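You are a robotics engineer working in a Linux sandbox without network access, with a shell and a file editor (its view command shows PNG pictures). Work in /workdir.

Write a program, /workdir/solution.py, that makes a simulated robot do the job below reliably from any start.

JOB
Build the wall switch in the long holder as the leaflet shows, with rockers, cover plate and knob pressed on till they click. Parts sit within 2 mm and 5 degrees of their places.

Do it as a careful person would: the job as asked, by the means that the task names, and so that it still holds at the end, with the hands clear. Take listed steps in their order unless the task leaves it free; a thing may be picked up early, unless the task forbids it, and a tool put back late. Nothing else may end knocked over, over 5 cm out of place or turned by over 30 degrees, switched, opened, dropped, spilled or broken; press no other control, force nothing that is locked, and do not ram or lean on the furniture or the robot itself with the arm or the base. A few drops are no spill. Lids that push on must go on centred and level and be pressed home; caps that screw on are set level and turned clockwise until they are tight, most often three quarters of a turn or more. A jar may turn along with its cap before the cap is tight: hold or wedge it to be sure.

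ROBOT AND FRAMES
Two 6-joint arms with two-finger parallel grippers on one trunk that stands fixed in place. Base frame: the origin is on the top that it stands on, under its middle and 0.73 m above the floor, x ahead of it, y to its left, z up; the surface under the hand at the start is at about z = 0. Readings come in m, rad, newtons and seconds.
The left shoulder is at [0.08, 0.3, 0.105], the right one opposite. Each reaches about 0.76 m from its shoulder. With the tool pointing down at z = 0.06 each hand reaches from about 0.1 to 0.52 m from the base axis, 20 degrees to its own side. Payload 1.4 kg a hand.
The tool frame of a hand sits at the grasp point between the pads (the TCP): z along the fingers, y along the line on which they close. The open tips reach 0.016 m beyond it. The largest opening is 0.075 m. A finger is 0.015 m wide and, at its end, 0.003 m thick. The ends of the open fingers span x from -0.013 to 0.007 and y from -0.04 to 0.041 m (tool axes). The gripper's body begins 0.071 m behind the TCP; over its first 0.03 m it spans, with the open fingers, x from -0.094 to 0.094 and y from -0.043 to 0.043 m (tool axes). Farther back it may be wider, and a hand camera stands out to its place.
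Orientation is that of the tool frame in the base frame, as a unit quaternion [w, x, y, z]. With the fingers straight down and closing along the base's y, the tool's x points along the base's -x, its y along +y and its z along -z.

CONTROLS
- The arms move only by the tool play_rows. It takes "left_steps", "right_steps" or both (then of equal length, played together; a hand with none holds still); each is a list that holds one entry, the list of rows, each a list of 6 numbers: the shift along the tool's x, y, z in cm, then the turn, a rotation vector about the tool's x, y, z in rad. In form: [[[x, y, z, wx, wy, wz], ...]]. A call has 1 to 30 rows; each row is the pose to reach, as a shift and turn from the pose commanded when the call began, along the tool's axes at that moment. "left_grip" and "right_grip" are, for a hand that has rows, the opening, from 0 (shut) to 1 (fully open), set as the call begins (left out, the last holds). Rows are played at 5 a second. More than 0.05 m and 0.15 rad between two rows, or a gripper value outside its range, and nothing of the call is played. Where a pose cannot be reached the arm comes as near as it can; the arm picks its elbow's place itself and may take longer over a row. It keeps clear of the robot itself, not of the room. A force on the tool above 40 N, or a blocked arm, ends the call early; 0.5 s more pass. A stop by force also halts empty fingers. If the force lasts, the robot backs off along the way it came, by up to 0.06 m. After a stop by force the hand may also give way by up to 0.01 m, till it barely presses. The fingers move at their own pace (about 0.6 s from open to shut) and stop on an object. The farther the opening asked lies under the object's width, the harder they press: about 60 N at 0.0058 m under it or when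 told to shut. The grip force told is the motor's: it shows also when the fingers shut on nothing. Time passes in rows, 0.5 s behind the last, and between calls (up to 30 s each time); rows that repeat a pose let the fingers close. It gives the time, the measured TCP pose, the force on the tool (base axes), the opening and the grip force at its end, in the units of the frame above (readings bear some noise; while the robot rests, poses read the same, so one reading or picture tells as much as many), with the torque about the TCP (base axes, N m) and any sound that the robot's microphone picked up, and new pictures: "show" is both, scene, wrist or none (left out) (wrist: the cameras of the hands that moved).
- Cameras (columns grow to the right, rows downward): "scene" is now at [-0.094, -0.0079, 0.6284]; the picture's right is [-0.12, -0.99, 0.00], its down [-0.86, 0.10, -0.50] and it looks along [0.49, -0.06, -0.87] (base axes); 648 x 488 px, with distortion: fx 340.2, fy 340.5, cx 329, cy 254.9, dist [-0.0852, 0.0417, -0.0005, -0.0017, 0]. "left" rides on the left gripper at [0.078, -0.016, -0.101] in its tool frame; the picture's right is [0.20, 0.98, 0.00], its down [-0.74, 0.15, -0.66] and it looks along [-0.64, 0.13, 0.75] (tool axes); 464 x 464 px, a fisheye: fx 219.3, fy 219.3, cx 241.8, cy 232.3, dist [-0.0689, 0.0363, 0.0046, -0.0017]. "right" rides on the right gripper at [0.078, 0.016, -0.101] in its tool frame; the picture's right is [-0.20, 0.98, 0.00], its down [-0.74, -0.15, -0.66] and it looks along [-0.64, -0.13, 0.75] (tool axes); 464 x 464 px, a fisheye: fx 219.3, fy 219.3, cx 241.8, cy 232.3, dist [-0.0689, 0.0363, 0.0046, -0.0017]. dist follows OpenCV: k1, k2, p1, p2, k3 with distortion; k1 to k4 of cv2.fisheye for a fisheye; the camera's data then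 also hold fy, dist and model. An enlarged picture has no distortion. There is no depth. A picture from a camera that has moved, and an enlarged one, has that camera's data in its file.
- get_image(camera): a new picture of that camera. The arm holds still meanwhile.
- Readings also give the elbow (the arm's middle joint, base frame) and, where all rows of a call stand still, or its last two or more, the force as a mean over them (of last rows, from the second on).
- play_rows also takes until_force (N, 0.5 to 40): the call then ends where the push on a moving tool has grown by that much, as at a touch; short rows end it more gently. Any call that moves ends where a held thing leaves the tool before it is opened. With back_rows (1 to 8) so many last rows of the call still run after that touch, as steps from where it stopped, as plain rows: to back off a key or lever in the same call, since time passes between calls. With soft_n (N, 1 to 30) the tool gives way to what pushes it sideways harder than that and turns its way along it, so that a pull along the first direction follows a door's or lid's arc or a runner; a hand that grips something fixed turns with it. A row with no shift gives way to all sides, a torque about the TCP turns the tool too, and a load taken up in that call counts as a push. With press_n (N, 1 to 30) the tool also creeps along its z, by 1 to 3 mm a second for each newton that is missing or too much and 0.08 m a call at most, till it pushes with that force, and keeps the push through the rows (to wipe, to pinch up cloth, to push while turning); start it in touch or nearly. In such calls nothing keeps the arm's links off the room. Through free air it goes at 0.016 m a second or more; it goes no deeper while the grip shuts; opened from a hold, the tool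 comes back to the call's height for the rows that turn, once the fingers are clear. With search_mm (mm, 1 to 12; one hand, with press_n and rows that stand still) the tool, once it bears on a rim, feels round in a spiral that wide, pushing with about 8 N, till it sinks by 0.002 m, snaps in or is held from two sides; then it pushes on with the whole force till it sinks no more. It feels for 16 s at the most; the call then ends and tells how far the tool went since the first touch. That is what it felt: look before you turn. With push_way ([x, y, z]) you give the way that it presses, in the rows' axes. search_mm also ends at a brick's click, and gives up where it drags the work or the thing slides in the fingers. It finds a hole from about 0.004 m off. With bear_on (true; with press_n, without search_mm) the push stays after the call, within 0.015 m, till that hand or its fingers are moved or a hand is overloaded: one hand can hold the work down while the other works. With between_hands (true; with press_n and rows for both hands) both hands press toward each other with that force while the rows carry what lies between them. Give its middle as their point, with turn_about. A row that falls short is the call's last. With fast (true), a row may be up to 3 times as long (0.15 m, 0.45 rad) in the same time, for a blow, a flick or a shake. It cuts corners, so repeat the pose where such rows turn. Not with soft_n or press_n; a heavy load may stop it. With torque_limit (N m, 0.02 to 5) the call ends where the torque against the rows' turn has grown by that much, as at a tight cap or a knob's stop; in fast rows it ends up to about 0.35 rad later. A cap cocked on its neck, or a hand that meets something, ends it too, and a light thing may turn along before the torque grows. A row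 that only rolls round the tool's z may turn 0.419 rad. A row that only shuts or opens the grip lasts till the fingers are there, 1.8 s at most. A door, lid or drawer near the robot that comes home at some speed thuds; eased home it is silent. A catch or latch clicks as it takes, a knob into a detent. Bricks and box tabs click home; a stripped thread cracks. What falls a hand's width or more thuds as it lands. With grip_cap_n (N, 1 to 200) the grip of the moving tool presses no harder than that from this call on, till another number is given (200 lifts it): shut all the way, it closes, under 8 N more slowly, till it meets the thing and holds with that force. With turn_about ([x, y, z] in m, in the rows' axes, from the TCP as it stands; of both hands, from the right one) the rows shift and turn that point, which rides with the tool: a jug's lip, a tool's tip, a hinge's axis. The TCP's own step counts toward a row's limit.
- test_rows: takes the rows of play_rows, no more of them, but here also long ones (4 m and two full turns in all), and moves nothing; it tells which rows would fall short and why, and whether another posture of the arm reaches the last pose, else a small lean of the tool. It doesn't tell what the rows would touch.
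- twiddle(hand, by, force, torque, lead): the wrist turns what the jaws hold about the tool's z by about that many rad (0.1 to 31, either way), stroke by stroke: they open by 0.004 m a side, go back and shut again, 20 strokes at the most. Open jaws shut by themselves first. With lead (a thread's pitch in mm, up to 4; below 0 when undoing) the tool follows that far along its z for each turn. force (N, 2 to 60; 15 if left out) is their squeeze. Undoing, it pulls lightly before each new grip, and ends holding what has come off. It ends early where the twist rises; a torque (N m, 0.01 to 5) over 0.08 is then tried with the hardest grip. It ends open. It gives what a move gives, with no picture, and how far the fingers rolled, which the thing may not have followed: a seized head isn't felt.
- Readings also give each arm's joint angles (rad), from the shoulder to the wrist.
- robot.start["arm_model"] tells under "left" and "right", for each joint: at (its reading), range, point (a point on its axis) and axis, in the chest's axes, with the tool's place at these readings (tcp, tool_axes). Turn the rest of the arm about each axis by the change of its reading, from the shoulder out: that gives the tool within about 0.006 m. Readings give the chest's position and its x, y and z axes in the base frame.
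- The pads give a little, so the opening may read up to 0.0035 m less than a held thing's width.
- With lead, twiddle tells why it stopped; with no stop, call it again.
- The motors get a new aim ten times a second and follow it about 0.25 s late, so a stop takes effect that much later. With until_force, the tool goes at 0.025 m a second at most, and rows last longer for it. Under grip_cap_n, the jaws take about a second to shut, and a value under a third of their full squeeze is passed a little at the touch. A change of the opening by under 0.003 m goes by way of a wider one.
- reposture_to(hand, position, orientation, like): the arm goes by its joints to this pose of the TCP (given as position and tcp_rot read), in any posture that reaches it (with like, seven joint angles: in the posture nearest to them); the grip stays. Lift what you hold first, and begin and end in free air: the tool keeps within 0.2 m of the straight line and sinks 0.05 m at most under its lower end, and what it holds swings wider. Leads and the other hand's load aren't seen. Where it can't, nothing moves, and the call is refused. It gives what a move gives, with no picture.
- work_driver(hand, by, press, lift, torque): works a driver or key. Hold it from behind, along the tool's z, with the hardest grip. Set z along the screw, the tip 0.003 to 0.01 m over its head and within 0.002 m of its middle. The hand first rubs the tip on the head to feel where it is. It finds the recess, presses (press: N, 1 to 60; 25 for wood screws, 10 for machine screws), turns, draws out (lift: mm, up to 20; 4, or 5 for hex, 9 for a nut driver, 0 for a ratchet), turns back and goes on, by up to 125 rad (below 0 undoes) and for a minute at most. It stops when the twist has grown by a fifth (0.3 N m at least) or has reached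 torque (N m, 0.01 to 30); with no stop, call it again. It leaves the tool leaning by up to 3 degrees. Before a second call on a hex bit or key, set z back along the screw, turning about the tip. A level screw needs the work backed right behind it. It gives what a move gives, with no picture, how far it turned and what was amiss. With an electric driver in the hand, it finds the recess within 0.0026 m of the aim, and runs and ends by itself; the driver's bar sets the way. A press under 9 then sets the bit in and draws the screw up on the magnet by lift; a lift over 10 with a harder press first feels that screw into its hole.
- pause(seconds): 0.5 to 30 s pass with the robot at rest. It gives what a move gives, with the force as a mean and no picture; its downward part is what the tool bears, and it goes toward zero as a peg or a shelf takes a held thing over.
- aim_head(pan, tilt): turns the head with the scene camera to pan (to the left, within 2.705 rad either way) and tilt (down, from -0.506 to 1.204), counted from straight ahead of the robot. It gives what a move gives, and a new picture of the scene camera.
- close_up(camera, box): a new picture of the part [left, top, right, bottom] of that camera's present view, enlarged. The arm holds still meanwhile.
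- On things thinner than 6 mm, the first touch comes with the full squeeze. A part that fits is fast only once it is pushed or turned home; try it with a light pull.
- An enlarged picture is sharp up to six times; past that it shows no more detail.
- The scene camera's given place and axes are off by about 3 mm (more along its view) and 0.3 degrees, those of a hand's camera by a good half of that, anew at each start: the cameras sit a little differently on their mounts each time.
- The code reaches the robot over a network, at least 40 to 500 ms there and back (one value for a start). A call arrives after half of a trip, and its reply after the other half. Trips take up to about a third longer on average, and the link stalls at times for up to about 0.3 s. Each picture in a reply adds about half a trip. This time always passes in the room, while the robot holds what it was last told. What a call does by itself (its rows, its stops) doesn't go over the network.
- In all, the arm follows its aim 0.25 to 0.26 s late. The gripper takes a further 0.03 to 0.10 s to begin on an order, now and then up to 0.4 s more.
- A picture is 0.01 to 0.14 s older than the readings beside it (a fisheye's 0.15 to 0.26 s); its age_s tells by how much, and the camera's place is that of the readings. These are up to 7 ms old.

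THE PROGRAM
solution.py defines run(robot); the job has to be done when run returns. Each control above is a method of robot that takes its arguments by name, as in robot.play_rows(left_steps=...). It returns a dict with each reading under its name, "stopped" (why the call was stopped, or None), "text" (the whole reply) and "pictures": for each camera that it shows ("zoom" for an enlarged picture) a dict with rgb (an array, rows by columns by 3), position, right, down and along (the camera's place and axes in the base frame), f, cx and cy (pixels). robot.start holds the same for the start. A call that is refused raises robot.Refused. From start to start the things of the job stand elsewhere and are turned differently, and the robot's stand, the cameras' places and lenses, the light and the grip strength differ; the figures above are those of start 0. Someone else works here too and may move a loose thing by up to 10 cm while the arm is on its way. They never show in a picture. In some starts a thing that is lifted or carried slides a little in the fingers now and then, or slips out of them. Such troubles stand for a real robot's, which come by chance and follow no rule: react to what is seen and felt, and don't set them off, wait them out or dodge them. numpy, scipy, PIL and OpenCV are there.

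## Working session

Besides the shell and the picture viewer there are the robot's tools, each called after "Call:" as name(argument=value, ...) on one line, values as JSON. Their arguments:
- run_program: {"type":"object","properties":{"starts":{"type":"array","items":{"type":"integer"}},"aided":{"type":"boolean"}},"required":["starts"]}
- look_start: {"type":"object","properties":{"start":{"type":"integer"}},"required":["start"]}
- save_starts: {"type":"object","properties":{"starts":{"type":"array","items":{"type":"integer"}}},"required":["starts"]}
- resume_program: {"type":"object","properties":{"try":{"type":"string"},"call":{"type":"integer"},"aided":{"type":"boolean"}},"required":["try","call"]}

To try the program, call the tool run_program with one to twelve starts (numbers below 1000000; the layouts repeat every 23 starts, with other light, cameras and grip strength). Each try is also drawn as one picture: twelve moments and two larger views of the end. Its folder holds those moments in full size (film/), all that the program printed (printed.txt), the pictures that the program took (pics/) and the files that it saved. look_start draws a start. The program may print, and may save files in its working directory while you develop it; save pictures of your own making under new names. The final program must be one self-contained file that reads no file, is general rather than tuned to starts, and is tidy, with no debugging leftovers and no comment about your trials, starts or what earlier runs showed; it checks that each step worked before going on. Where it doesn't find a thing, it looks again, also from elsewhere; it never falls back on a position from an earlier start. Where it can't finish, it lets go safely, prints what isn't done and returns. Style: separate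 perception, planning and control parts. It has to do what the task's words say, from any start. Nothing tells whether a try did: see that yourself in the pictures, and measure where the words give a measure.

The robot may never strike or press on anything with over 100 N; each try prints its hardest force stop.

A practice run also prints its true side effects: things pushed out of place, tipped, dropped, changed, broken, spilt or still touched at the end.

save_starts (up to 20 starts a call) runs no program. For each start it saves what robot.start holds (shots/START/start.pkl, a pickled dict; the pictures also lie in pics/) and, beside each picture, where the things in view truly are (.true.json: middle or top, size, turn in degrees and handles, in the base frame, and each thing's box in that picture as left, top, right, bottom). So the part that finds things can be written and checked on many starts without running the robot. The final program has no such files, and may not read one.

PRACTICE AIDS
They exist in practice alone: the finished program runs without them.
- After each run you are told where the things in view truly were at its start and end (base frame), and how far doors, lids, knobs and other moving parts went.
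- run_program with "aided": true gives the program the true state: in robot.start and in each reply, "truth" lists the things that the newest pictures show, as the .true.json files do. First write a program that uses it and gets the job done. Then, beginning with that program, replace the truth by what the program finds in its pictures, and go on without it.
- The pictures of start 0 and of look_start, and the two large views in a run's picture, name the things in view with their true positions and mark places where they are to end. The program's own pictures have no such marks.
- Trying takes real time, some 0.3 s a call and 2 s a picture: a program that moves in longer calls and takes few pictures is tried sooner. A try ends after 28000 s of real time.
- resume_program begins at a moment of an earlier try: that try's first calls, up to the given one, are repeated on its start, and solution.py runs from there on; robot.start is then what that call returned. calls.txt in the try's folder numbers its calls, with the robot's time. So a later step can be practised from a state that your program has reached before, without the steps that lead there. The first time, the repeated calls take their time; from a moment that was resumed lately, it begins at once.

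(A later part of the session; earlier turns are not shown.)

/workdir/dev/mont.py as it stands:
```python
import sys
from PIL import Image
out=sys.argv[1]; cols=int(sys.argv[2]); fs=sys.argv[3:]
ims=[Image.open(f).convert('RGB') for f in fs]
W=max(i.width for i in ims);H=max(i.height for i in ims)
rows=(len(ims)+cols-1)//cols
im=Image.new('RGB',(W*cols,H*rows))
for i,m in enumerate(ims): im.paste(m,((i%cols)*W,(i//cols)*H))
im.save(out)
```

```bash
cd /workdir && cat src/42_tumbled.py src/65_scout.py; cat dev/hooks.py
```

```text
BENCH_TOP = Solid(box_corners((-2, -2, -1), (2, 2, 0)))


class Window:
    """The edges that a picture has in a square round a point, but for those of known things."""

    def __init__(self, view, point, half, cell, known, screens):
        self.view, self.cell = view, cell
        self.centre = carry(inverse(view.pose), point)
        self.distance, self.sight = np.linalg.norm(self.centre), swung(UP, self.centre)
        ticks = np.arange(-half, half, cell)
        self.grid = carry(self.sight, np.insert(np.stack(np.meshgrid(ticks, ticks), axis=-1), 2, self.distance, axis=2))
        pixels, per_cell = view.pixels(self.grid), cell * view.focal[0] / self.distance
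        free = view.shows(pixels) & (KDTree(known.pixels).query(pixels)[0] > 1.2 * per_cell)
        for solid, margin in screens:
            free &= ~solid.hides(np.zeros(3), self.grid.reshape(-1, 3), margin).reshape(free.shape)
        tone = view.lookup(cv2.GaussianBlur(view.tone, (0, 0), max(0.3, 0.4 * per_cell)), pixels)
        self.matcher = Matcher(edge_field(tone, 0.8) * free, 12)

    def level_turns(self, kind):
        """For each of a part's stances, its turns in the window's axes when it lies level."""
        to_window = rigid((self.view.pose @ self.sight)[:3, :3].T)
        for stance in stances(kind):
            yaws = [0.0] if stance.round else np.arange(0, 2 * np.pi, 1.6 * self.cell / kind.radius)
            yield [to_window @ flat(yaw=yaw) @ rigid(stance.upright_axes[:3, :3]) for yaw in yaws]

    def leaning_turns(self, kind):
        """For each side from which a part looks different, its turns in the window's axes."""
        step, rolls = (10 if kind.large else 15) * DEG, np.arange(0, 2 * np.pi, 2.4 * self.cell / kind.radius)
        for polar in np.arange(step / 2, np.pi, step):
            for bearing in np.linspace(0, np.pi, 1 if kind.round else int(np.pi * np.sin(polar) / step) + 1, False):
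                turns = [flat(yaw=roll) @ rigid((0, polar, 0)) @ flat(yaw=bearing) for roll in rolls]
                yield [turn for turn in turns
                       if not kind.large or tilt_of(self.view.pose @ self.sight @ turn) < 45 * DEG]

    def scores(self, kind, turn):
        """How well a part with this turn matches, for each cell that its middle may lie in."""
        pose = raised(turn, self.distance) @ rigid(shift=-kind.size * UP / 2)
        places, directions, weights = kind.shape.seen_from(inverse(pose)[:3, 3])
        places, normals = carry(pose, places), unit((directions @ pose[:3, :3].T)[:, 1::-1] * (1, -1))
        outline = places[:, :2] * self.distance / places[:, 2:] / self.cell
        cells = np.unique(np.rint(outline / 2) @ (1, 1000), return_inverse=True)[1]
        weights = weights / (np.bincount(cells, weights)[cells] + 1)
        scores = self.matcher.scores(outline, normals, weights) * np.sqrt(weights.sum())
        return scores[:len(self.grid), :len(self.grid)]

    def guesses(self, kind, groups):
        """Poses in the camera's axes at which a part may lie with one of these turns, the likeliest first."""
        found = []
        for turns in filter(None, groups):
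            scores = np.array([self.scores(kind, turn) for turn in turns])
            for score, r, c in peaks_of(scores.max(axis=0), 16, 3, 0.08):
                pose = raised(turns[scores[:, r, c].argmax()], self.distance) @ rigid(shift=-kind.size * UP / 2)
                found.append((score, swung(self.centre, self.grid[r, c]) @ self.sight @ pose))
        return [pose for _, pose in sorted(found, key=lambda guess: -guess[0])]


def evidence(view, shape, pose, known, screens):
    """Millimetres of a shape's edges that a picture has, less those that it lacks.

    Edges that merge count once, and those that lie along the trace of known things prove nothing.
    """
    traced = trace(view, shape, pose, screens)
    scale = view.focal[0] * MM / np.linalg.norm(pose[:3, 3])
    crowd = np.maximum(1 - cdist(traced.pixels, traced.pixels) / (2 * scale), 0).sum(axis=1)
    parallel = np.abs(traced.normals @ known.normals.T) > 0.9
    gaps = cdist(traced.pixels, known.pixels).min(axis=1, where=parallel, initial=np.inf) / scale
    votes = np.minimum(2 * edge_hits(view, traced, pose) - 1, np.clip(gaps - 1, 0, 1))
    return float(2 * np.sqrt(traced.weights) / crowd @ votes)


def settled(pose, points, eye, ground, rise):
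    """A pose drawn back along the line of sight by a rise, and then moved on till these points meet the ground."""
    points = carry(pose, points)
    ray = unit(points.mean(axis=0) - eye)
    travel = rise / ray[2]
    for _ in range(40):
        gap = ground.clearance(balls_of(points + travel * ray, 0))
        if gap < 0.05 * MM:
            break
        travel += gap
    return rigid(shift=travel * ray) @ pose


def as_it_lies(view, kind, fit, merit, ground, alone):
    """The sighting for a fit of a part: in its nearest stance, and level if it is about level.

    A part that lies alone has nothing to lean on, and so is taken for level more readily.
    """
    spins = [view.pose @ fit.pose @ flat(yaw=yaw * DEG) for yaw in range(0, 360, 4 if kind.round else 180)]
    stance, pose = min(((stance, spin @ inverse(stance.upright_axes)) for stance in stances(kind) for spin in spins),
                       key=lambda option: tilt_of(option[1]))
    part = Sighting(stance, pose, fit.support, merit - min(tilt_of(pose) / DEG, 15))
    if tilt_of(pose) * kind.radius < (8 if alone else 4) * MM and (alone or stance.righted or pose[2, 3] < 6 * MM):
        underside = [stance.size * (x, y, 0) for x, y in itertools.product((-0.3, 0, 0.3), repeat=2)]
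        level = flat(*part.middle - stance.size * UP / 2, yaw_of(pose))
        part.pose = settled(level, underside, view.pose[:3, 3], ground, 10 * MM)
    return part


def find_tumbled(view, kind, point, half, bench, screens, tries, least):
    """The best sighting of a part within a square round a point, however it lies on the bench; or None."""
    to_camera, corners = inverse(view.pose), kind.shape.solids[0].corners
    core = np.vstack([share * corners + (1 - share) * corners.mean(axis=0) for share in (0.25, 0.5, 0.75)])
    scene = Group((thing.kind.shape, thing.pose) for thing in bench.things)
    known, props, ground = trace(view, scene, to_camera), Obstacles(scene.solids), Obstacles([BENCH_TOP, *scene.solids])
    taken = [solid for part in bench.loose if not part.kind.large and not kind.large
             for solid in part.kind.solids(to_camera @ part.pose)]
    screens = [*screens, (bench.board.moved(to_camera), 0.0)]

    def plausible(pose):
        points = carry(pose, core)
        return (BULK_TINTS[kind.tint].fits(colour_at(view, points))
                and not any(solid.hides(np.zeros(3), 1.2 * points, 2 * MM).mean() > 0.8 for solid in taken))

    def gap(pose, obstacles):
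        return abs(obstacles.clearance(balls_of(carry(view.pose @ pose, [*core, *kind.corners, *kind.footprint]), 0)))

    window, found = Window(view, point, half, (2.4 if kind.large else 1.3) * MM, known, screens), []
    blurs = np.geomspace(max(1.5, 1.2 * window.cell * view.focal[0] / window.distance), 0.9, 9)
    for turns, tilt in ((window.level_turns(kind), 1 * DEG), (window.leaning_turns(kind), 12 * DEG)):
        for guess in itertools.islice(filter(plausible, window.guesses(kind, turns)), tries):
            pose = settled(view.pose @ guess, core, view.pose[:3, 3], ground, 70 * MM)
            to_bench = transfer(rigid(pose[:3, :3]))
            sureness = to_bench.T @ sureness_of(5 * MM, 5 * MM, tilt, 12 * DEG) @ to_bench
            fit = fit_shape(view, kind.shape, to_camera @ pose, sureness, screens=screens, blurs=blurs)
            if fit.support > 0.6 and fit.share > 0.5 and plausible(fit.pose) and gap(fit.pose, ground) < 10 * MM:
                merit = evidence(view, kind.shape, fit.pose, known, screens)
                found.append(as_it_lies(view, kind, fit, merit, ground, alone=gap(fit.pose, props) > 8 * MM))
    return max((part for part in found if part.merit > least * (6 if kind.large else 1)), key=merit_of, default=None)
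class Scout:
    """Points the cameras at the bench to find the holder, the leaflet and the loose parts."""

    TILE = 0.23

    def __init__(self, rig, arms):
        self.rig, self.arms = rig, arms

    def scene_view(self, middle, half, height=20 * MM):
        """An enlarged scene picture of a square on the bench; the head turns if it has to."""
        corners = box_corners((-half, -half, 0), (half, half, height)) + (*middle[:2], 0)
        lens = self.rig.lenses["scene"]
        inner = 0.3 * corners + 0.7 * corners.mean(axis=0)
        if not lens.shows(lens.pixels(carry(inverse(lens.pose), inner))).all():
            self.rig.aim_head(corners.mean(axis=0))
        return self.rig.close_up("scene", carry(inverse(self.rig.lenses["scene"].pose), corners))

    def screens(self, view):
        return [(solid.moved(inverse(view.pose)), 0.0) for arm in self.arms for solid in arm.limbs(arm.angles, 0.04)]

    def find_large(self, overview, kind):
        """The best sighting of a large thing: guessed from an overview and confirmed close up."""
        found = []
        for guess in find_parts(overview, [kind], (0.25, 0), 0.6, least=0.4)[:4]:
            middle, half = guess.pose[:2, 3], kind.radius + 20 * MM
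            view = self.scene_view(middle, half)
            found += find_parts(view, [kind], middle, half, self.screens(view))
            if any(part.support > 0.8 for part in found):
                break
        return max(found, key=lambda part: part.support, default=None)

    def find_holder(self):
        """The holder's pose, with its label toward the robot."""
        for aside in (0, 0.25, -0.25):
            self.rig.aim_head(np.array([0.26, aside, 0]))
            holder = self.find_large(self.rig.lenses["scene"], HOLDER)
            if holder:
                return holder.pose @ flat(yaw=np.pi * (holder.pose[0, 1] < 0))
        raise Setback("the holder was not found")

    def find_leaflet(self, holder):
        """The pose of the leaflet, which stands somewhere behind the holder."""
        behind = holder @ flat(0.02, 0.18)
        middle = carry(behind, (0, 0.07, 0.1))
        sureness = sureness_of(0.1, 1 * MM, 0.2 * DEG, 0.3)
        variants = [(0, y, 0, 0, 0, yaw * DEG) for y in (-0.04, 0, 0.04) for yaw in np.arange(-12, 12.1, 1.5)]
        for half in (0.28, 0.36):
            view = self.scene_view(middle, half, 0.22)
            screens = self.screens(view)
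            rough = seek_shape(view, LEAFLET, inverse(view.pose) @ behind, sureness, 0.12, screens, variants, tries=8)
            columns = [seek_shape(view, LEAFLET, rough.pose @ flat(0.134 * column), sureness, 0.015, screens)
                       for column in (-1, 0, 1)]
            fit = max(columns, key=lambda fit: fit.support * fit.share)
            if fit.support > 0.5:
                return grounded(view, fit.pose)
            self.rig.aim_head(middle)
        raise Setback("the leaflet was not found")

    def scan_from_head(self, bench):
        """Lists the loose parts that the scene camera shows."""
        kinds = bench.needed
        self.rig.aim_head(carry(bench.holder, (0, -0.06, 0)))
        overview = self.rig.lenses["scene"]
        found = [part for kind in kinds if kind.large and (part := self.find_large(overview, kind))]
        for step in itertools.product(np.arange(-2, 3), np.arange(-2.5, 3)):
            middle = carry(bench.holder, (0, -0.03, 0))[:2] + self.TILE * np.array(step)
            if bench.covers(middle, 0.3 * self.TILE):
                half = self.TILE / 2 + 25 * MM
                found += find_parts(self.scene_view(middle, half), [k for k in kinds if not k.large], middle, half)
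        bench.note(found)

    def suspects(self, bench, kind, point, ring, tries):
        """What may be a fallen part in one ring of squares round a point, the likeliest first."""
        half, found = 50 * MM + kind.radius, []
        for step in itertools.product(range(-ring, ring + 1), repeat=2):
            middle = np.array([*(point[:2] + 0.1 * np.array(step)), 20 * MM])
            if max(1, *np.abs(step)) == ring and bench.covers(middle, 0.07):
                view = self.scene_view(middle, half, 40 * MM)
                found.append(find_tumbled(view, kind, middle, half, bench, self.screens(view), tries, least=22))
        return distinct(filter(None, found), merit_of)

    @staticmethod
    def examine(bench, arm, kind, point):
        """How a part near a point lies, as a hand's camera shows it; None if it shows none."""
        half = kind.radius + 30 * MM
        view, eye = arm.close_up(point, half), arm.camera[:3, 3]
        points = [eye + (point - eye) * (eye[2] - height) / (eye[2] - point[2]) for height in (10 * MM, 35 * MM)]
        found = [find_tumbled(view, kind, point, half, bench, arm.screens(), 300, least=35) for point in points]
        return max(filter(None, found), key=merit_of, default=None)

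    @staticmethod
    def scan_from_hand(bench, arm, kinds, steps=((0, 0),)):
        """Looks for parts in squares round the spot under a hand's camera; whether one more was found."""
        known = sum(map(bench.spare, kinds))
        rivals = [kind for kind in LOOK_ALIKES if kind in bench.needed and set(kinds) & set(LOOK_ALIKES)]
        for ahead, aside in steps:
            middle = carry(arm.tool, (0.05 + 0.1 * ahead, 0.11 * aside, 0)) * (1, 1, 0)
            view = arm.close_up(middle, 0.14)
            bench.note(find_parts(view, list(dict.fromkeys(kinds + rivals)), middle, 0.15, arm.screens()))
            if sum(map(bench.spare, kinds)) > known:
                return True
        return False
# debugging hooks, exec'd at the end of the program's namespace
import pickle, time, os, functools, traceback
np.set_printoptions(precision=2, suppress=True, linewidth=220)
STD=('clock','left_','right_','chest','head','left joints','right joints')
G={}
def o6(T):
    o=offset_of(T) if np.ndim(T)==2 else T; return np.r_[o[:3]*1000,o[3:]/DEG]
def log(*a): print(G['S'].n,G['S'].last['clock'],*a,file=G['log'],flush=True)
class Spy:
    def __init__(s,robot):
        s._r=robot; s.start=robot.start; s.Refused=robot.Refused; s.n=0; s.last=robot.start; s.truth={}; s.rec=open('rec.pkl','wb'); os.makedirs('dbg',exist_ok=True); s.f=open('calls.log','w')
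    def __getattr__(s,name):
        if name.startswith('__'): raise AttributeError(name)
        def call(**kw):
            try: r=getattr(s._r,name)(**kw)
            finally: s.n+=1
            if 'left_position' in r: s.last=r
            if r.get('truth'): s.truth=r['truth']
            extra=[l for l in r['text'].split('\n') if not l.startswith(STD)] if name not in('close_up','get_image') else []
            a={k:(f"{len(v[0])}x{np.round(v[0][-1],2).tolist()}" if k.endswith('steps') else np.round(v,2).tolist() if not isinstance(v,str) else v) for k,v in kw.items()}
            h='left' if 'left_steps' in kw else 'right' if 'right_steps' in kw else None
            print(s.n,s.last['clock'],name,a,(r[h+'_position'],r[h+'_wrist_force'],r[h+'_grip_width'],r[h+'_joint angles']) if h and name=='play_rows' else '',extra,file=s.f,flush=True)
            if (extra or r.get('stopped')) and name=='play_rows': log('   #',r.get('stopped') or '',' | '.join(extra)[:200])
            return r
        return call
def draw(view,shape,pose,screens,img):
    t=trace(view,shape,pose,screens)
    if len(t.index):
        for p,b in zip(t.pixels,match_edges(view,t,1.0)[1]): cv2.circle(img,(int(round(p[0]*8)),int(round(p[1]*8))),6,(0,255,0) if b>0.5 else (255,0,255),-1,cv2.LINE_AA,3)
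    return img
def dump(view): cv2.imwrite(f"dbg/{G['S'].n:03d}.jpg",cv2.putText(view.dbg.copy(),str(G['S'].n),(3,14),0,.5,(255,255,0))[...,::-1],[1,80])
def canvas(view):
    if not hasattr(view,'dbg'): view.dbg=view.rgb.copy()
    return view.dbg
NAMES={id(k.shape):k.name for k in (HOLDER,FRAME,BODY,DIMMER,SLIDER,RED_ROCKER,COVER,KNOB)}; NAMES[id(LEAFLET)]='leaflet'
_seek=seek_shape
def seek_shape(view,shape,exp,sure,reach,screens=(),*a,**k):
    f=_seek(view,shape,exp,sure,reach,screens,*a,**k); G.setdefault('sup',[]).append(round(float(f.support),2)); G['fit']=f; G['view']=view
    draw(view,shape,f.pose,screens,canvas(view)); dump(view)
    what=[(NAMES.get(id(m[0])),m[1]) for m in shape.members] if isinstance(shape,Group) else NAMES.get(id(shape),'fingers')
    pickle.dump(dict(n=G['S'].n,tag=G.get('tag'),what=what,exp=exp,sure=sure,reach=reach,screens=[(s.planes.astype('f4'),m) for s,m in screens],a=a,pose=f.pose,info=f.information,support=f.support,cam=view.pose,
        read={k:v for k,v in G['S'].last.items() if k.startswith(('left_','right_'))}),G['S'].rec); G['S'].rec.flush()
    return f
_find=find_parts
def find_parts(view,kinds,*a,**k):
    t=time.process_time(); r=_find(view,kinds,*a,**k); canvas(view)
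    for p in r: draw(view,p.kind.shape,inverse(view.pose)@p.pose,(),view.dbg)
    dump(view); log('   find',[brief(p) for p in r][:6]); return r
_tum=find_tumbled
def find_tumbled(view,kind,point,half,others,screens,*a,**k):
    t=time.process_time(); r=_tum(view,kind,point,half,others,screens,*a,**k); canvas(view); os.makedirs('tum',exist_ok=True)
    pickle.dump(dict(view={k:v for k,v in view.__dict__.items() if k not in('tone','dbg')},kind=kind.name,point=point,half=half,others=[(o.kind.name,stances(o.kind.upright).index(o.kind),o.pose) for o in others.things],screens=[(s.planes,m) for s,m in screens],truth=G['S'].truth),open(f"tum/{G['S'].n:03d}.pkl",'wb'))
    if r: draw(view,r.kind.shape,inverse(view.pose)@r.pose,(),view.dbg)
    dump(view)
    if r or view.width<500: log('   tumbled','hand' if view.width<500 else 'head',r and brief(r),r and 'merit %.0f'%r.merit,'%.0fs'%(time.process_time()-t))
    return r
def st(k): return ('','/side','/inv','/end')[stances(k.upright).index(k)]
def brief(p): return f"{p.kind.name.split()[-1] if 'rocker' not in p.kind.name else p.kind.upright.name[:3]}{st(p.kind)} {p.pose[0,3]*1000:.0f},{p.pose[1,3]*1000:.0f}{',%.0f'%(yaw_of(p.pose)/DEG) if p.kind.righted else ''}{' z%.0f t%.0f'%(p.pose[2,3]*1000,tilt_of(p.pose)/DEG) if p.perched else ''} {p.support:.2f}"
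def sups(): return G.pop('sup',[])
def hook(cls,name,after=None,before=None):
    if not hasattr(cls,name): return
    f=getattr(cls,name)
    def g(s,*a,**k):
        if before: before(s,*a,**k)
        old=G.get('tag'); G['tag']=name
        try: r=f(s,*a,**k)
        except Setback as e:
            if not getattr(e,'told',0): log('!! SETBACK in',name,':',e,sups()); e.told=1
            raise
        finally: G['tag']=old
        if after: after(s,r,*a,**k)
        return r
    setattr(cls,name,g)
def legtext(l): return 'None' if l is None else f"{l.arm.side} {brief(l.part)} turn {yaw_of(l.grasp)/DEG:.0f} lean {np.arcsin(-l.grasp[2,0])/DEG:.0f} cant {np.arcsin(l.grasp[2,1])/DEG:.0f} open {l.opening*1000:.0f} cost {l.cost:.1f}"+(f" RELAY {o6(l.spot)[[0,1,5]].round()}" if l.spot is not None else '')+(f" STROKE {[o6(w)[[0,1,5]].round().astype(int).tolist() for w in l.stroke.way]} blade {inverse(l.grasp)[0,3]*1000:.0f} part to {o6(l.stroke.goal)[[0,1]].round()} cost {l.stroke.cost:.1f}" if l.stroke else '')
class Pk(pickle.Pickler):
    def persistent_id(s,o):
        if isinstance(o,Spy): return 'spy'
        if isinstance(o,Kind): return 'Kstances(%s)[%d]'%(next(n for n,v in globals().items() if v is o.upright),stances(o.upright).index(o))
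        if isinstance(o,type) and globals().get(o.__name__) is o and o.__module__==Spy.__module__: return 'K'+o.__name__
class Up(pickle.Unpickler):
    def persistent_load(s,i): return G['S'] if i=='spy' else eval(i[1:])
def save(b):
    os.makedirs('state',exist_ok=True)
    for v in b.rig.lenses.values(): v.__dict__.pop('dbg',None)
    keep={k:(v.rgb,v.tone) for k,v in b.rig.lenses.items()}
    for v in b.rig.lenses.values(): v.rgb=v.tone=None
    r=b.rig.readings; b.rig.readings=None
    try: Pk(open(f"state/{G['S'].n}.pkl",'wb')).dump(b)
    finally:
        b.rig.readings=r
        for k,v in b.rig.lenses.items(): v.rgb,v.tone=keep[k]
def truth_of(kind,near):
    T=[t for t in G['S'].truth if t['name']==kind.name]
    return min(((t['centre'],t['yaw'],t['tilt']) for t in T),key=lambda t:np.linalg.norm(t[0]-near[:3,3]),default='')
err=lambda a:o6(a.error.offset(a.angles)).round(1)
hook(Arm,'find_fingers',lambda s,r:log('fingers',s.side,r,s.mount[:3,3]*1000,sups()))
hook(Scout,'find_holder',lambda s,r:log('holder',o6(r)[[0,1,5]]))
hook(Scout,'find_leaflet',lambda s,r,h:log('leaflet',o6(inverse(h)@r)[[0,1,5]],sups()))
hook(Scout,'scan_from_head',lambda s,r,b,*a:log('HEAD SCAN',len(b.loose),[brief(p) for p in b.loose],'missing',[k.name for k in b.missing]))
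hook(Builder,'search',lambda s,r,*a:log('SEARCHED',len(s.bench.loose),'missing',[k.name for k in s.bench.missing]))
hook(Builder,'fill',before=lambda s,seat:(log('==',s.bench.seats.index(seat),seat.kind.name),save(s)))
hook(Builder,'recover',before=lambda s:save(s))
hook(Planner,'next_leg',lambda s,r,seat:log('LEG',legtext(r),'%.1fs'%(time.process_time()-G['t'])),lambda *a:G.update(t=time.process_time()))
hook(Planner,'rest_pose',lambda s,r,a:log('rest',a.side,r[:3,3]))
hook(Builder,'wake',lambda s,r,a:G.get('sup') and log('wake',a.side,'err',err(a),sups()))
hook(Builder,'locate',lambda s,r,a,p,*_:log('  locate',sups(),'miss',o6(inverse(p.pose)@a.tool@inverse(G['leg'].grasp)).round(1),'moved',o6(inverse(G['p0'])@p.pose)[[0,1,5]].round(1),'jump',o6(inverse(G['t0'])@a.tool).round(1)),lambda s,a,p,*_:G.update(t0=a.tool,p0=p.pose))
hook(Builder,'fetch',lambda s,r,l:log('  got',round(l.arm.opening*1000,1),'hold',o6(l.grasp@l.arm.hold).round(1),'err',err(l.arm)),lambda s,l:G.update(leg=l))
hook(Builder,'watch',lambda s,r,l,seat,**k:log('  watch',G['tag'],sups(),'miss',o6(r).round(1),'hold',o6(l.grasp@l.arm.hold).round(1),'jump',o6(inverse(G['t0'])@l.arm.tool).round(1),'Fz',l.arm.reading('wrist_force')[2]),lambda s,l,seat,**k:G.update(t0=l.arm.tool))
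hook(Builder,'push_home',lambda s,r,l,seat,*_:log('  PUSH',seat.kind.name,r))
hook(Builder,'inspect',lambda s,r,a,seat:log('  CONFIRM' if r is not None else '  UNSEEN',seat.kind.name,sups(),o6(r).round(1) if r is not None else '',truth_of(seat.kind,seat.place)))
hook(Builder,'confirm')
hook(Builder,'rake',lambda s,r,*a:log('  RAKED'))
hook(Builder,'glimpse',lambda s,r,a,p:a.held and log('  glimpse',r,sups(),'jump',o6(inverse(G['t1'])@a.tool).round(1)),lambda s,a,p:G.update(t1=a.tool))
hook(Arm,'press',lambda s,r,*a,**k:G.get('tag')=='rake' and log('  touch',o6(s.tool@s.hold).round(1)))
hook(Builder,'hunt',lambda s,r,k,p:log('HUNTED',[brief(q) for q in s.bench.loose if q.kind.upright is k][-1:],'truth',[(t['centre'],t['yaw'],t['tilt']) for t in G['S'].truth if t['name']==k.name]))
hook(Planner,'parking_for',lambda s,r,a:log('  park',st(a.held),o6(r).round(),'lean %.0f'%(lean_of(r@inverse(a.hold))/DEG)))
hook(Builder,'bring',lambda s,r,a,p:log('  bring',sups(),'hold',o6(G['leg'].grasp@a.hold).round(1) if 'leg' in G else ''))
for _n in ('line_up','insert','set_down','advance','survey','finish','grab','look_around','reconsider'): hook(Builder,_n)
hook(Builder,'set_down',lambda s,r,*a:log('  set down',sups()))
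def _route(s,arm,goal,margin,_r=Planner.route):
    t=time.process_time(); r=_r(s,arm,goal,margin); t=time.process_time()-t
    if r is None or t>1: log('   route',arm.side,goal[:3,3],margin,r and len(r),'%.1fs'%t)
    return r
Planner.route=_route
_run=run
def run(robot):
    G['S']=S=Spy(robot); G['log']=open('log.txt','w'); t=time.time()
    if 'state' in OPT:
        S.n=int(os.path.basename(OPT['state'])[:-4]); old=Up(open(OPT['state'],'rb')).load(); old.rig.readings=S.start; old.bench.__dict__.setdefault("unseen",[]); old.bench.__dict__.setdefault("patience",2)
        Builder.__init__=lambda s,r:s.__dict__.update(old.__dict__); Builder.survey=lambda s:setattr(s,'planner',Planner(s.bench,s.arms))
    if 'patch' in OPT: exec(open(OPT['patch']).read(),globals())
    try: _run(S)
    except BaseException: log('CRASH',traceback.format_exc()); raise
    log('END real %.0f cpu %.0f'%(time.time()-t,time.process_time()))
```

```bash
cd /workdir && sed -n 130,215p runs/035_start126/log.txt | cut -c1-220
```

```text
193 531.1   locate [0.94] miss [ 0.  -0.8 25.3 -0.1  0.1  0.3] moved [ 0.4  0.5 -0.1] jump [ 0.3  0.3  0.3 -0.   0.2  0. ]
195 533.7   locate [0.92] miss [ 1.  -0.3 -0.2 -0.2 -0.7  0.3] moved [ 1.2  0.2 -0.1] jump [ 1.1  0.3 -0.2 -0.1  0.6  0. ]
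197 537.4   got 26.9 hold [-1.  -0.   0.5 -0.   1.  -0. ] err [-1.1 -4.1  1.2  0.6 -0.4 -0.5]
198 539.9    # stopped in row 9 (right hand): the held thing left the tool; the commanded pose is now the measured one stopped in row 9 (right hand): the held thing left the tool; the commanded pose is now the measured o
199 541.5 !! SETBACK in bring : the right arm was stopped: stopped in row 9 (right hand): the held thing left the tool; the commanded pose is now the measured one []
208 547.6    tumbled head slider/inv 250,-298,169 0.88 merit 74 7s
211 547.6    tumbled head slider/side 256,-301,-12 z1 t34 0.74 merit 25 7s
213 616.1    tumbled hand slider/inv 247,-299,-12 0.97 merit 86 8s
213 616.1    tumbled hand slider/inv 247,-299,-12 0.97 merit 86 8s
213 616.1 HUNTED ['slider/inv 247,-299,-12 0.97'] truth []
213 616.1 LEG right slider 417,2 0.85 turn 180 lean 8 cant 0 open 44 cost 0.7 0.2s
215 637.5    tumbled hand slider 418,3 0.95 merit 164 8s
215 637.5    tumbled hand slider 418,3 0.95 merit 164 8s
216 637.5   locate [0.94] miss [-8.8  7.9 77.5 -0.3  0.6  0.7] moved [-0.6 -0.3 -0.8] jump [ 0.6  0.1 -0.   0.2  0.3 -0.2]
218 658.2   locate [1.0] miss [-0.6 -0.3 22.6  0.1  0.7  0.1] moved [-0.6  0.2  0.1] jump [ 0.9  0.1  1.1  0.   0.3 -0. ]
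220 661.0   locate [0.98] miss [-1.2  0.1  0.9 -0.1  0.3  0.3] moved [-0.6  0.5 -0.2] jump [ 1.7  0.6 -0.2 -0.1  0.5 -0. ]
222 664.1   got 26.5 hold [ 2.   0.  -0.3  0.  -0.4 -0. ] err [ 4.6  2.1  2.2  0.7  2.  -0.6]
224 667.5   bring [0.96] hold [ 1.3  0.  -0.6  0.1  2.4 -0. ]
226 670.2   watch insert [0.95, 0.99] miss [-1.6  0.6 28.4  0.3 -0.  -0.1] hold [ 1.3  0.1 -0.6  0.2  2.5 -0.1] jump [-1.5 -0.3 -0.3  0.3 -0.3 -0. ] Fz 0.5
228 673.5   watch line_up [0.82, 0.99] miss [-0.5  0.6  8.7  0.4  0.3  0.2] hold [ 1.3  0.1 -0.6  0.1  2.3 -0.1] jump [-0.3 -0.3 -0.1  0.2  0.1 -0. ] Fz 0.2
230 677.0   watch push_home [0.97, 0.99] miss [-0.9  0.8 -0.3  0.6  3.9  0.3] hold [ 1.9  0.  -0.6  0.1 -1.3 -0.1] jump [-0.  -0.5 -0.7  0.2  0.   0.1] Fz 8.6
230 677.0   PUSH contact slider True
233 681.4   CONFIRM contact slider [0.98, 0.99] [ 0.1  0.5  0.5 -0.   0.9  0.1] 
233 681.4 == 8 contact slider
233 681.4 LEG right slider/inv 247,-299,-12 0.97 turn 180 lean -25 cant 0 open 44 cost 1.8 0.0s
234 686.8    #  right hand out of reach, approached as far as the arm can: row 19 (row 19: joint 4 at its end (1 is at the shoulder); short by 0.005 m and 0.017 rad)
235 686.8    tumbled hand slider/inv 244,-299,-12 0.94 merit 55 8s
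235 686.8    tumbled hand slider/inv 244,-299,169 0.92 merit 55 8s
236 686.8   locate [0.93] miss [ 2.2  0.5 84.  -0.8 -1.2 -0.4] moved [0.6 0.1 0.7] jump [-2.   0.2 -1.4 -0.1 -0.8  0. ]
238 707.0   locate [0.98] miss [-1.6 -1.2 29.3 -0.5 -0.4  0.3] moved [ 0.8  0.1 -0.1] jump [-1.   0.   0.1 -0.  -0.3 -0.1]
240 709.7   locate [0.98] miss [ 0.8  0.8  0.9  0.2 -0.   0. ] moved [ 0.2  0.3 -0.1] jump [-0.4  0.3 -0.6 -0.2 -0.2 -0.2]
242 712.7   got 27.0 hold [-0.9  0.  -0.7 -0.  -0.1  0. ] err [ 0.2 -2.5  0.3  1.3 -0.7 -0.7]
242 712.7   park /side [ 200. -202.    2.  -16.   16.   89.] lean 45
245 721.9   bring [0.98] hold [-7.5  0.   4.7  0.  89.9 -0. ]
250 731.1   set down []
250 731.1 LEG right slider/side 200,-199,90 1.00 turn 180 lean -35 cant 0 open 44 cost 0.8 0.1s
252 737.9    tumbled hand slider/side 198,-203,-93 0.97 merit 59 8s
252 737.9    tumbled hand slider/side 198,-203,88 0.95 merit 55 7s
252 737.9 !! SETBACK in reconsider : the contact slider lies otherwise than it seemed []
252 737.9 LEG right slider/side 198,-203,-93 0.97 turn -0 lean 45 cant 0 open 44 cost 0.8 0.0s
254 759.5    tumbled hand slider/side 199,-203,86 0.97 merit 91 8s
254 759.5    tumbled hand slider/inv 199,-202,-94 0.81 merit 57 8s
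254 759.5 !! SETBACK in reconsider : the contact slider lies otherwise than it seemed []
254 759.5 LEG right slider/side 199,-203,86 0.97 turn 180 lean -35 cant 0 open 44 cost 1.0 0.0s
256 782.2    tumbled hand slider/side 198,-203,-93 0.99 merit 62 7s
256 782.2    tumbled hand slider/side 198,-203,-93 0.99 merit 62 7s
256 782.2 !! SETBACK in reconsider : the contact slider lies otherwise than it seemed []
256 782.2 LEG right slider/side 198,-203,-93 0.99 turn -0 lean 45 cant 0 open 44 cost 0.8 0.0s
258 802.2    tumbled hand slider/side 198,-203,86 0.97 merit 94 7s
258 802.2    tumbled hand slider/side 198,-203,87 0.83 merit 62 7s
258 802.2 !! SETBACK in reconsider : the contact slider lies otherwise than it seemed []
258 802.2 LEG right slider/side 198,-203,86 0.97 turn 180 lean -35 cant 0 open 44 cost 1.0 0.0s
260 823.6    tumbled hand slider/side 198,-203,-93 0.98 merit 60 7s
260 823.6    tumbled hand slider/side 198,-203,-93 1.00 merit 62 7s
260 823.6 !! SETBACK in reconsider : the contact slider lies otherwise than it seemed []
260 823.6 LEG right slider/side 198,-203,-93 1.00 turn -0 lean 45 cant 0 open 44 cost 0.8 0.0s
262 844.6    tumbled hand slider/side 198,-203,88 0.93 merit 91 8s
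262 844.6    tumbled hand slider/side 198,-204,87 0.85 merit 66 8s
262 844.6 !! SETBACK in reconsider : the contact slider lies otherwise than it seemed []
262 844.6 LEG right slider/side 198,-203,88 0.93 turn 180 lean -35 cant 0 open 44 cost 0.8 0.1s
264 866.9    tumbled hand slider/side 198,-203,-93 0.98 merit 61 7s
264 866.9    tumbled hand slider/side 198,-203,-93 0.98 merit 61 7s
264 866.9 !! SETBACK in reconsider : the contact slider lies otherwise than it seemed []
264 866.9 LEG right slider/side 198,-203,-93 0.98 turn -0 lean 45 cant 0 open 44 cost 0.8 0.0s
266 888.2    tumbled hand slider/side 199,-204,89 0.94 merit 90 7s
266 888.2    tumbled hand slider/side 198,-204,87 0.83 merit 63 8s
266 888.2 !! SETBACK in reconsider : the contact slider lies otherwise than it seemed []
266 888.2 LEG right slider/side 199,-204,89 0.94 turn 180 lean -35 cant 0 open 44 cost 0.8 0.1s
268 910.5    tumbled hand slider/side 198,-203,88 0.95 merit 55 7s
268 910.5    tumbled hand slider/side 198,-202,88 0.98 merit 61 7s
269 910.5   locate [0.86] miss [-0.9 -0.9 79.6 -0.6 -0.1  0.9] moved [ 0.6 -0.3 -0.8] jump [ 0.4  0.   0.5  0.1  0.2 -0. ]
271 928.9   locate [0.85] miss [-0.5 -0.8 30.8 -0.3 -0.1  0.4] moved [ 0.4  0.1 -0.2] jump [-0.2 -0.3  0.2  0.1 -0.   0.1]
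273 931.9   locate [0.97] miss [ 0.5 -1.  -1.7 -0.9 -0.5  0. ] moved [ 1.  -0.1 -0.2] jump [-1.6 -0.9  0.8  0.5 -0.3  0.7]
275 934.8   locate [0.94] miss [ 0.5  0.6 -0.3 -0.3 -0.2  0. ] moved [ 0.3 -0.5 -0.1] jump [-0.4 -0.2  0.2  0.2 -0.1  0.3]
277 938.0   got 26.7 hold [-0.5  0.   0.4  0.   0.  -0. ] err [-0.3 -1.2  0.4  1.7  0.8  0.3]
277 938.0   park  [ 200. -201.    1.   -8.    8.   90.] lean 45
279 944.7   bring [0.64, 0.64, 0.64] hold [-5.4 -0.   8.  -0.1 90.5  0.1]
284 953.7   set down []
284 953.7 LEG right slider 200,-197 1.00 turn 180 lean -0 cant 0 open 44 cost 0.0 0.1s
286 958.1    tumbled hand slider 202,-195 0.99 merit 170 7s
286 958.1    tumbled hand slider 202,-195 0.98 merit 168 7s
287 958.1   locate [0.98] miss [-3.8  1.6 80.1  0.   1.3  1. ] moved [ 0.8 -0.9 -0.7] jump [ 1.3  1.1 -0.2 -0.2  0.3 -0.1]
289 976.3   locate [0.96] miss [ 0.   0.2 26.1  0.2  0.2 -0. ] moved [-0.1  0.2 -0.1] jump [ 0.3  0.1  0.1 -0.   0.1 -0. ]
291 979.1   locate [0.95] miss [-0.2 -0.5  0.6 -0.4  0.2 -0.1] moved [-0.6 -0.3  0. ] jump [ 0.6 -0.7  0.2  0.3  0.3  0. ]
293 982.1   got 26.8 hold [-0.2  0.  -0.3  0.   0.1  0. ] err [ 3.4  0.8 -0.3  0.8  1.7 -0.5]
295 984.9   bring [0.93] hold [-0.5  0.3 -0.3  0.2  3.9  0. ]
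```

```bash
cd /workdir && python dev/mont.py dev/m.png 3 runs/035_start126/dbg/{252,254,256,258,266,268}.jpg && cat src/55_steps.py src/25_kit.py
```

```text
@dataclass(eq=False)
class Seat:
    """One step of the leaflet: a kind of part, and its place on the part that takes it."""
    kind: Kind
    base: object                # the seat of the part that takes it
    x_mm: float
    z_mm: float
    pose: np.ndarray = None     # where the part sits, once it is in

    @property
    def place(self):
        return self.base.pose @ flat(self.x_mm * MM, 0, self.z_mm * MM)

    @property
    def stack(self):
        """The seats from the holder up to this one."""
        return (self.base.stack if self.base else []) + [self]


def is_home(miss):
    """Whether a part that is six numbers off its place counts as sitting in it."""
    return np.abs(miss[:3]).max() < 1.6 * MM and np.abs(miss[3:]).max() < 4 * DEG


def leaflet_steps(holder_pose):
    """The holder and then the thirteen parts in the leaflet's order; x runs right as seen from the label."""
    holder = Seat(HOLDER, None, 0, 0, holder_pose)
    frame = Seat(FRAME, holder, 0, 11)
    modules = [Seat(kind, frame, (bay - 1.5) * BAY_PITCH, 3) for bay, kind in enumerate((BODY, BODY, BODY, DIMMER))]
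    sliders = [Seat(SLIDER, body, 0, 14) for body in modules[:3]]
    rockers = [Seat(kind, slider, 0, 5) for kind, slider in zip((RED_ROCKER, WHITE_ROCKER, WHITE_ROCKER), sliders)]
    return [holder, frame, *modules, *sliders, *rockers, Seat(COVER, frame, 0, 12), Seat(KNOB, modules[3], 0, 20)]


class Bench:
    """What is known to stand on the bench.  Its constants are in the holder's axes."""

    WORK_AREA = np.array([(-0.46, -0.34), (0.45, 0.28)])
    KEEP_OUT = {"wall": ((-2, 0.42, -1), (2, 1, 2)), "sill": ((-0.16, 0.36, 0.18), (2, 1, 0.34)),
                "shelf": ((-2, -2, -1), (-0.64, 1, 2)), "other kit": ((0.53, -0.2, 0), (2, 1, 0.11)),
                "other leaflet": ((0.5, 0.19, 0), (2, 1, 0.28))}

    def __init__(self, holder, leaflet):
        self.holder, self.leaflet = holder, leaflet
        self.seats = leaflet_steps(holder)
        self.loose = []
        self.unseen = []    # the sightings that a hand came for and did not find
        self.patience = 2   # how often that may happen at one spot
        self.furniture = [Solid(box_corners(*box)).moved(holder) for box in self.KEEP_OUT.values()]
        self.board = LEAFLET.solids[0].moved(leaflet)

    @property
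    def next_mat(self):
        """The solid within which the flat parts of the other kit lie."""
        return Solid(box_corners((0.425, -0.09, 0), (2, 1, 0.02))).moved(self.holder)

    @property
    def filled(self):
        return [seat for seat in self.seats if seat.pose is not None]

    @property
    def empty(self):
        return [seat for seat in self.seats if seat.pose is None]

    @property
    def things(self):
        return self.loose + self.filled

    @property
    def assembly(self):
        """The solids of the holder and of the parts in it."""
        return [solid for seat in self.filled for solid in seat.kind.solids(seat.pose)]

    @property
    def needed(self):
        return list(dict.fromkeys(seat.kind for seat in self.empty))

    @property
    def missing(self):
        return [kind for kind in self.needed if self.spare(kind) < 0]

    def spare(self, kind):
        """How many more parts of a kind have been found than are still to be fitted."""
        return sum(part.kind.upright is kind for part in self.loose) - sum(seat.kind is kind for seat in self.empty)

    def stock(self, kind):
        """The loose parts of a kind to choose from: one that lies on the work, else the clearest sightings."""
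        parts = sorted((part for part in self.loose if part.kind.upright is kind), key=lambda part: -part.support)
        return [part for part in parts if part.perched] or parts[:[s.kind for s in self.empty].count(kind)]

    def covers(self, point, margin=0.0):
        """Whether a point lies in the work area, grown by a margin."""
        spot = carry(inverse(self.holder), (*point[:2], 0))[:2]
        return (spot > self.WORK_AREA[0] - margin).all() and (spot < self.WORK_AREA[1] + margin).all()

    def refutes(self, part):
        """Whether the hands have looked for this sighting in vain too often to believe in it."""
        return sum(old.kind is part.kind and same_spot(old, part) for old in self.unseen) >= self.patience

    def note(self, sightings):
        """Takes in parts that were seen.  Where a part suits two kinds nearly as well, the kit's numbers decide."""
        taken = Obstacles([self.board, *HOLDER.solids(self.holder)])
        fresh = [part for part in sightings if self.covers(part.pose[:3, 3]) and not self.refutes(part)
                 and taken.clearance(balls_of([part.pose[:3, 3] + 5 * MM * UP], 0)) > 0]
        for old, new in itertools.product(self.unseen + self.loose, fresh):
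            if old.kind is new.kind and same_spot(old, new):
                new.failed_grasps = old.failed_grasps
        self.loose = distinct(fresh + [old for old in self.loose
                                       if not any(new.kind is old.kind.upright and overlap(old, new) for new in fresh)])
        swaps = [(old.support - new.support, old, new) for old in self.loose for new in fresh if same_spot(old, new)]
        for loss, old, new in sorted(swaps, key=lambda swap: swap[0]):
            if loss < 0.15 and old in self.loose and self.spare(new.kind) < 0 < self.spare(old.kind.upright):
                self.loose[self.loose.index(old)] = new

    @contextmanager
    def lacking(self, part):
        """The bench as if a loose part had been taken away."""
        self.loose.remove(part)
        try:
            yield
        finally:
            self.loose.append(part)

    def solids(self, without=()):
        """Everything that an arm has to keep clear of, but for the given parts and seats."""
        things = [thing for thing in self.things if thing not in without]
        return [*self.furniture, self.board.grown(6 * MM),
                *(solid for thing in things for solid in thing.kind.solids(thing.pose))]
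BAY_PITCH = 25.0


def holder_shape():
    size, top = (174.9, 95.1), 15.7
    shape = Shape(2.5).block(size, top, 5.6, 0.2).fill(size, 0, top - 5)
    shape.pocket((127.3, 54.9), top, 11)
    for sx, sy in itertools.product((-1, 1), repeat=2):
        shape.circle(6.8, top + 0.5, (sx * 79.6, sy * 40.6), weight=0.5)
    front = (0, -1, 0)
    label = [(x, -47.6, z) for x, z in ((-40.1, 3.2), (40.1, 3.2), (40.1, 11.9), (-40.1, 11.9))]
    for start, end in zip(label, label[1:] + label[:1]):
        shape.line(start, end, front, front, weight=0.5)
    return shape


def frame_shape():
    shape = Shape(2.0).block((126, 54), 12, 3.3, 0.2).fill((126, 54), 0, 12)
    for bay in range(4):
        shape.pocket((22.75, 40.75), 12, 3, ((bay - 1.5) * BAY_PITCH, 0), floor_weight=0.15)
    for side in (-1, 1):
        shape.circle(4.2, 12, (side * 56, 0))
    return shape


def body_shape():
    shape = Shape(1.0).block((22, 40), 19, 1.5, 0.4).fill((22, 40), 0, 19)
    return shape.pocket((13.8, 28.8), 19, 14, bevel=0.45)


def dimmer_shape():
    housing = Shape(1.0).block((22, 40), 19, 1.5, 0.4).fill((22, 40), 0, 19)
    shaft = Shape(1.0).posts((5.9, 5.9), 19, 27.5, 2.95).circle(5.9, 28.8, slopes=(0, 90), radius=1.4, weight=0.5)
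    return Group([(housing, np.eye(4)), (shaft.fill((6, 6), 19, 29), np.eye(4))])


def slider_shape():
    shape = Shape(0.8).block((12.9, 28), 10.4, 0.8, 0.25).fill((13, 28), 0, 10.6)
    shape.outline((6.9, 26.1), 10.5)
    for side in (-1, 1):
        shape.circle(4.9, 11, (0, side * 8.45), weight=0.5)
    return shape


def rocker_shape():
    size, half_x, half_y, crest, dip = (23.2, 40), 11.3, 19.75, 12.45, 9.25
    shape = Shape(1.0).posts(size, 0, 8, 1.0).fill(size, 0, 12)
    shape.outline(size, 0, trim=1, face=-1, wall=1, radius=0.4, weight=0.5)
    shape.outline((14.5, 29.65), 0, trim=1, face=-1, weight=0.5)
    shape.line((-half_x, 0, dip), (half_x, 0, dip), weight=0.6)
    for sy in (-1, 1):
        slope = (0, sy * (dip - crest), half_y)
        shape.line((-half_x, sy * half_y, crest), (half_x, sy * half_y, crest), slope, (0, sy, 0), radius=0.2)
        for sx in (-1, 1):
            shape.line((sx * half_x, 0, dip), (sx * half_x, sy * half_y, crest), slope, (sx, 0, 0), radius=0.2)
    return shape


def cover_shape():
    shape = Shape(2.0).block((140, 60), 7.5, 5.3, 0.6)
    for side in (-1, 1):
        shape.fill((140, 9), 0, 8, (0, side * 25.5)).fill((20, 42), 0, 8, (side * 60, 0))
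    return shape.pocket((100.1, 41.9), 7.5, 0.3, bevel=0.4)


def knob_shape():
    shape = Shape(0.8).posts((21.1, 21.1), 0, 11, 10.55).fill((20, 20), 0, 15).circle(15.0, 15.3)
    shape.circle(21.0, 12.3, slopes=(61, 90), radius=1.0).circle(17.7, 15.3, slopes=(0, 61), radius=1.0)
    return shape.circle(20.7, 0, slopes=(180, 90), radius=0.3, weight=0.7).circle(6.5, 0, slopes=(180, 180), weight=0.5)


def leaflet_shape():
    """The leaning board with its grid of steps; the origin is the middle of its lower edge."""
    lean = rigid((60 * DEG, 0, 0), (0, 0, 3))
    face = lean[:3, 2]
    shape = Shape(8.0)
    upright = [((x, 0), (x, 302)) for x in (-210, 210)] + [((x, 9), (x, 271)) for x in (-201, -67, 67, 201)]
    level = [((-210, y), (210, y)) for y in (0, 302)] + [((-201, y), (201, y)) for y in (95.5, 183, 271)]
    for start, end in upright + level:
        shape.line(carry(lean, (*start, 0)), carry(lean, (*end, 0)), face, face)
    profile = ((-3, 0), (-3, 6), (148, 266), (156, 266), (190, 0))
    shape.solids.append(Solid(np.array([(x, y, z) for x in (-210, 210) for y, z in profile]) * MM))
    return shape


@dataclass(frozen=True)
class Tint:
    """The ranges of a colour: the logarithms of red over green and of red over blue, and green itself."""
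    red: tuple = (-0.15, 0.22)
    warmth: tuple = (-0.3, 0.5)
    green: tuple = (0, 300)

    def fits(self, colour):
        red, green, blue = colour
        values = np.log(red / green), np.log(red / blue), green
        return all(low <= value <= high for value, (low, high) in zip(values, astuple(self)))


@dataclass(frozen=True, eq=False, repr=False)
class Kind:
    """A kind of part.  Its origin is the middle of its underside and it is fitted gripped across its y."""
    name: str
    shape: Shape
    size_mm: tuple
    face_mm: float          # height of the top face
    patch_mm: tuple         # (x from, x to, y from, y to): where, mirrored, the top shows its colour
    tint: Tint
    tips_mm: float = 0.0    # how high above its underside the fingertips end
    entry_mm: float = 0.0   # how far above its seat it first meets what guides it
    clicks: bool = False
    round: bool = False
    righted: object = None          # of a part that lies tipped: its kind after a quarter turn back about y
    righted_axes: object = None     # the pose of that kind's axes in this one's

    @property
    def upright(self):
        return self.righted.upright if self.righted else self

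    @property
    def upright_axes(self):
        return self.righted_axes @ self.righted.upright_axes if self.righted else np.eye(4)

    @property
    def size(self):
        return np.array(self.size_mm) * MM

    @property
    def radius(self):
        return np.hypot(*self.size[:2]) / 2

    @property
    def large(self):
        return self.radius > 50 * MM

    @property
    def corners(self):
        return box_corners(self.size * (-0.5, -0.5, 0), self.size * (0.5, 0.5, 1))

    @property
    def footprint(self):
        """Points spread over the ground that the part covers."""
        xs, ys = np.linspace(-0.5, 0.5, 11 if self.large else 3), np.linspace(-0.5, 0.5, 5)
        return np.array([(x * self.size[0], y * self.size[1], 2 * MM) for x in xs for y in ys])

    def solids(self, pose):
        return [solid.moved(pose) for solid in self.shape.solids]


def tipped(kind, yaw=0.0):
    """The kind that a part is when it is turned by a yaw and then falls over by a quarter turn about y."""
    turn = rigid((0, np.pi / 2, 0)) @ flat(yaw=yaw)
    corners = carry(turn, kind.corners)
    middle = carry(turn, kind.shape.solids[0].corners.mean(axis=0))
    axes = flat(*-middle[:2], -corners[:, 2].min()) @ turn
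    return replace(kind, shape=Group([(kind.shape, axes)]), size_mm=np.ptp(corners, axis=0) / MM,
                   tips_mm=max(2.5, (middle[2] - corners[:, 2].min()) / MM - 4),
                   round=kind.upright.round and not kind.round, righted=kind, righted_axes=axes)


@functools.cache
def stances(kind):
    """The ways in which a part may come to lie: upright, on its side, upside down, on its end."""
    side = tipped(kind)
    return [kind] if kind.large else [kind, side, tipped(side)] + ([] if kind.round else [tipped(kind, np.pi / 2)])


GREY, WHITE, DARK = Tint(), Tint(warmth=(-0.18, 0.5), green=(85, 300)), Tint((-0.25, 0.35), (-0.5, 0.7), (0, 150))
BLUE, RED = Tint((-1.5, 0.08), (-3, -0.05)), Tint((0.25, 3), (0.1, 3))
OCHRE, BRASS = Tint((-0.06, 0.45), (-0.01, 1.4), (55, 300)), Tint((-0.08, 0.7), (-0.05, 3))
# For the colour of a part's top: the colour of the part as a whole, from any side.
BULK_TINTS = {GREY: Tint((-0.25, 0.3), (-0.4, 0.55)), WHITE: Tint((-0.2, 0.25), (-0.3, 0.5), (65, 300)), DARK: DARK,
              BLUE: Tint((-1.5, -0.08), (-3, -0.3)), RED: Tint((0.2, 3), (0.1, 3)),
              OCHRE: Tint((-0.08, 0.3), (0.17, 0.9)), BRASS: Tint((-0.28, 0.7), (-0.25, 3))}

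HOLDER = Kind("holder", holder_shape(), (175, 95, 16), 15.7, (0, 70, 32, 44), GREY)
FRAME = Kind("switch frame", frame_shape(), (126, 54, 12), 12, (0, 58, 22, 25.5), GREY, 6, 5)
BODY = Kind("switch body", body_shape(), (22, 40, 19), 19, (0, 9, 16, 18.5), BLUE, 11, 9)
DIMMER = Kind("dimmer module", dimmer_shape(), (22, 40, 29), 19, (0, 9, 10, 18), OCHRE, 11, 9)
SLIDER = Kind("contact slider", slider_shape(), (13, 28, 11), 10.4, (0, 2, 0, 4.5), BRASS, 5.5, 5)
RED_ROCKER = Kind("red rocker", rocker_shape(), (23.2, 40, 12.4), 11, (0, 9, 3, 17), RED, 3, 6, True)
WHITE_ROCKER = Kind("white rocker", RED_ROCKER.shape, (23.2, 40, 12.4), 11, (0, 9, 3, 17), WHITE, 3, 6, True)
COVER = Kind("cover plate", cover_shape(), (140, 60, 8), 7.5, (53, 66, 0, 26), WHITE, 1.5, 19.5, True)
KNOB = Kind("dimmer knob", knob_shape(), (21, 20.5, 15.3), 13, (6.2, 6.8, 6.2, 6.8), DARK, 4, 9, True, True)
LOOK_ALIKES = (DIMMER, WHITE_ROCKER)    # in warm light their colours differ little
LEAFLET = leaflet_shape()
```

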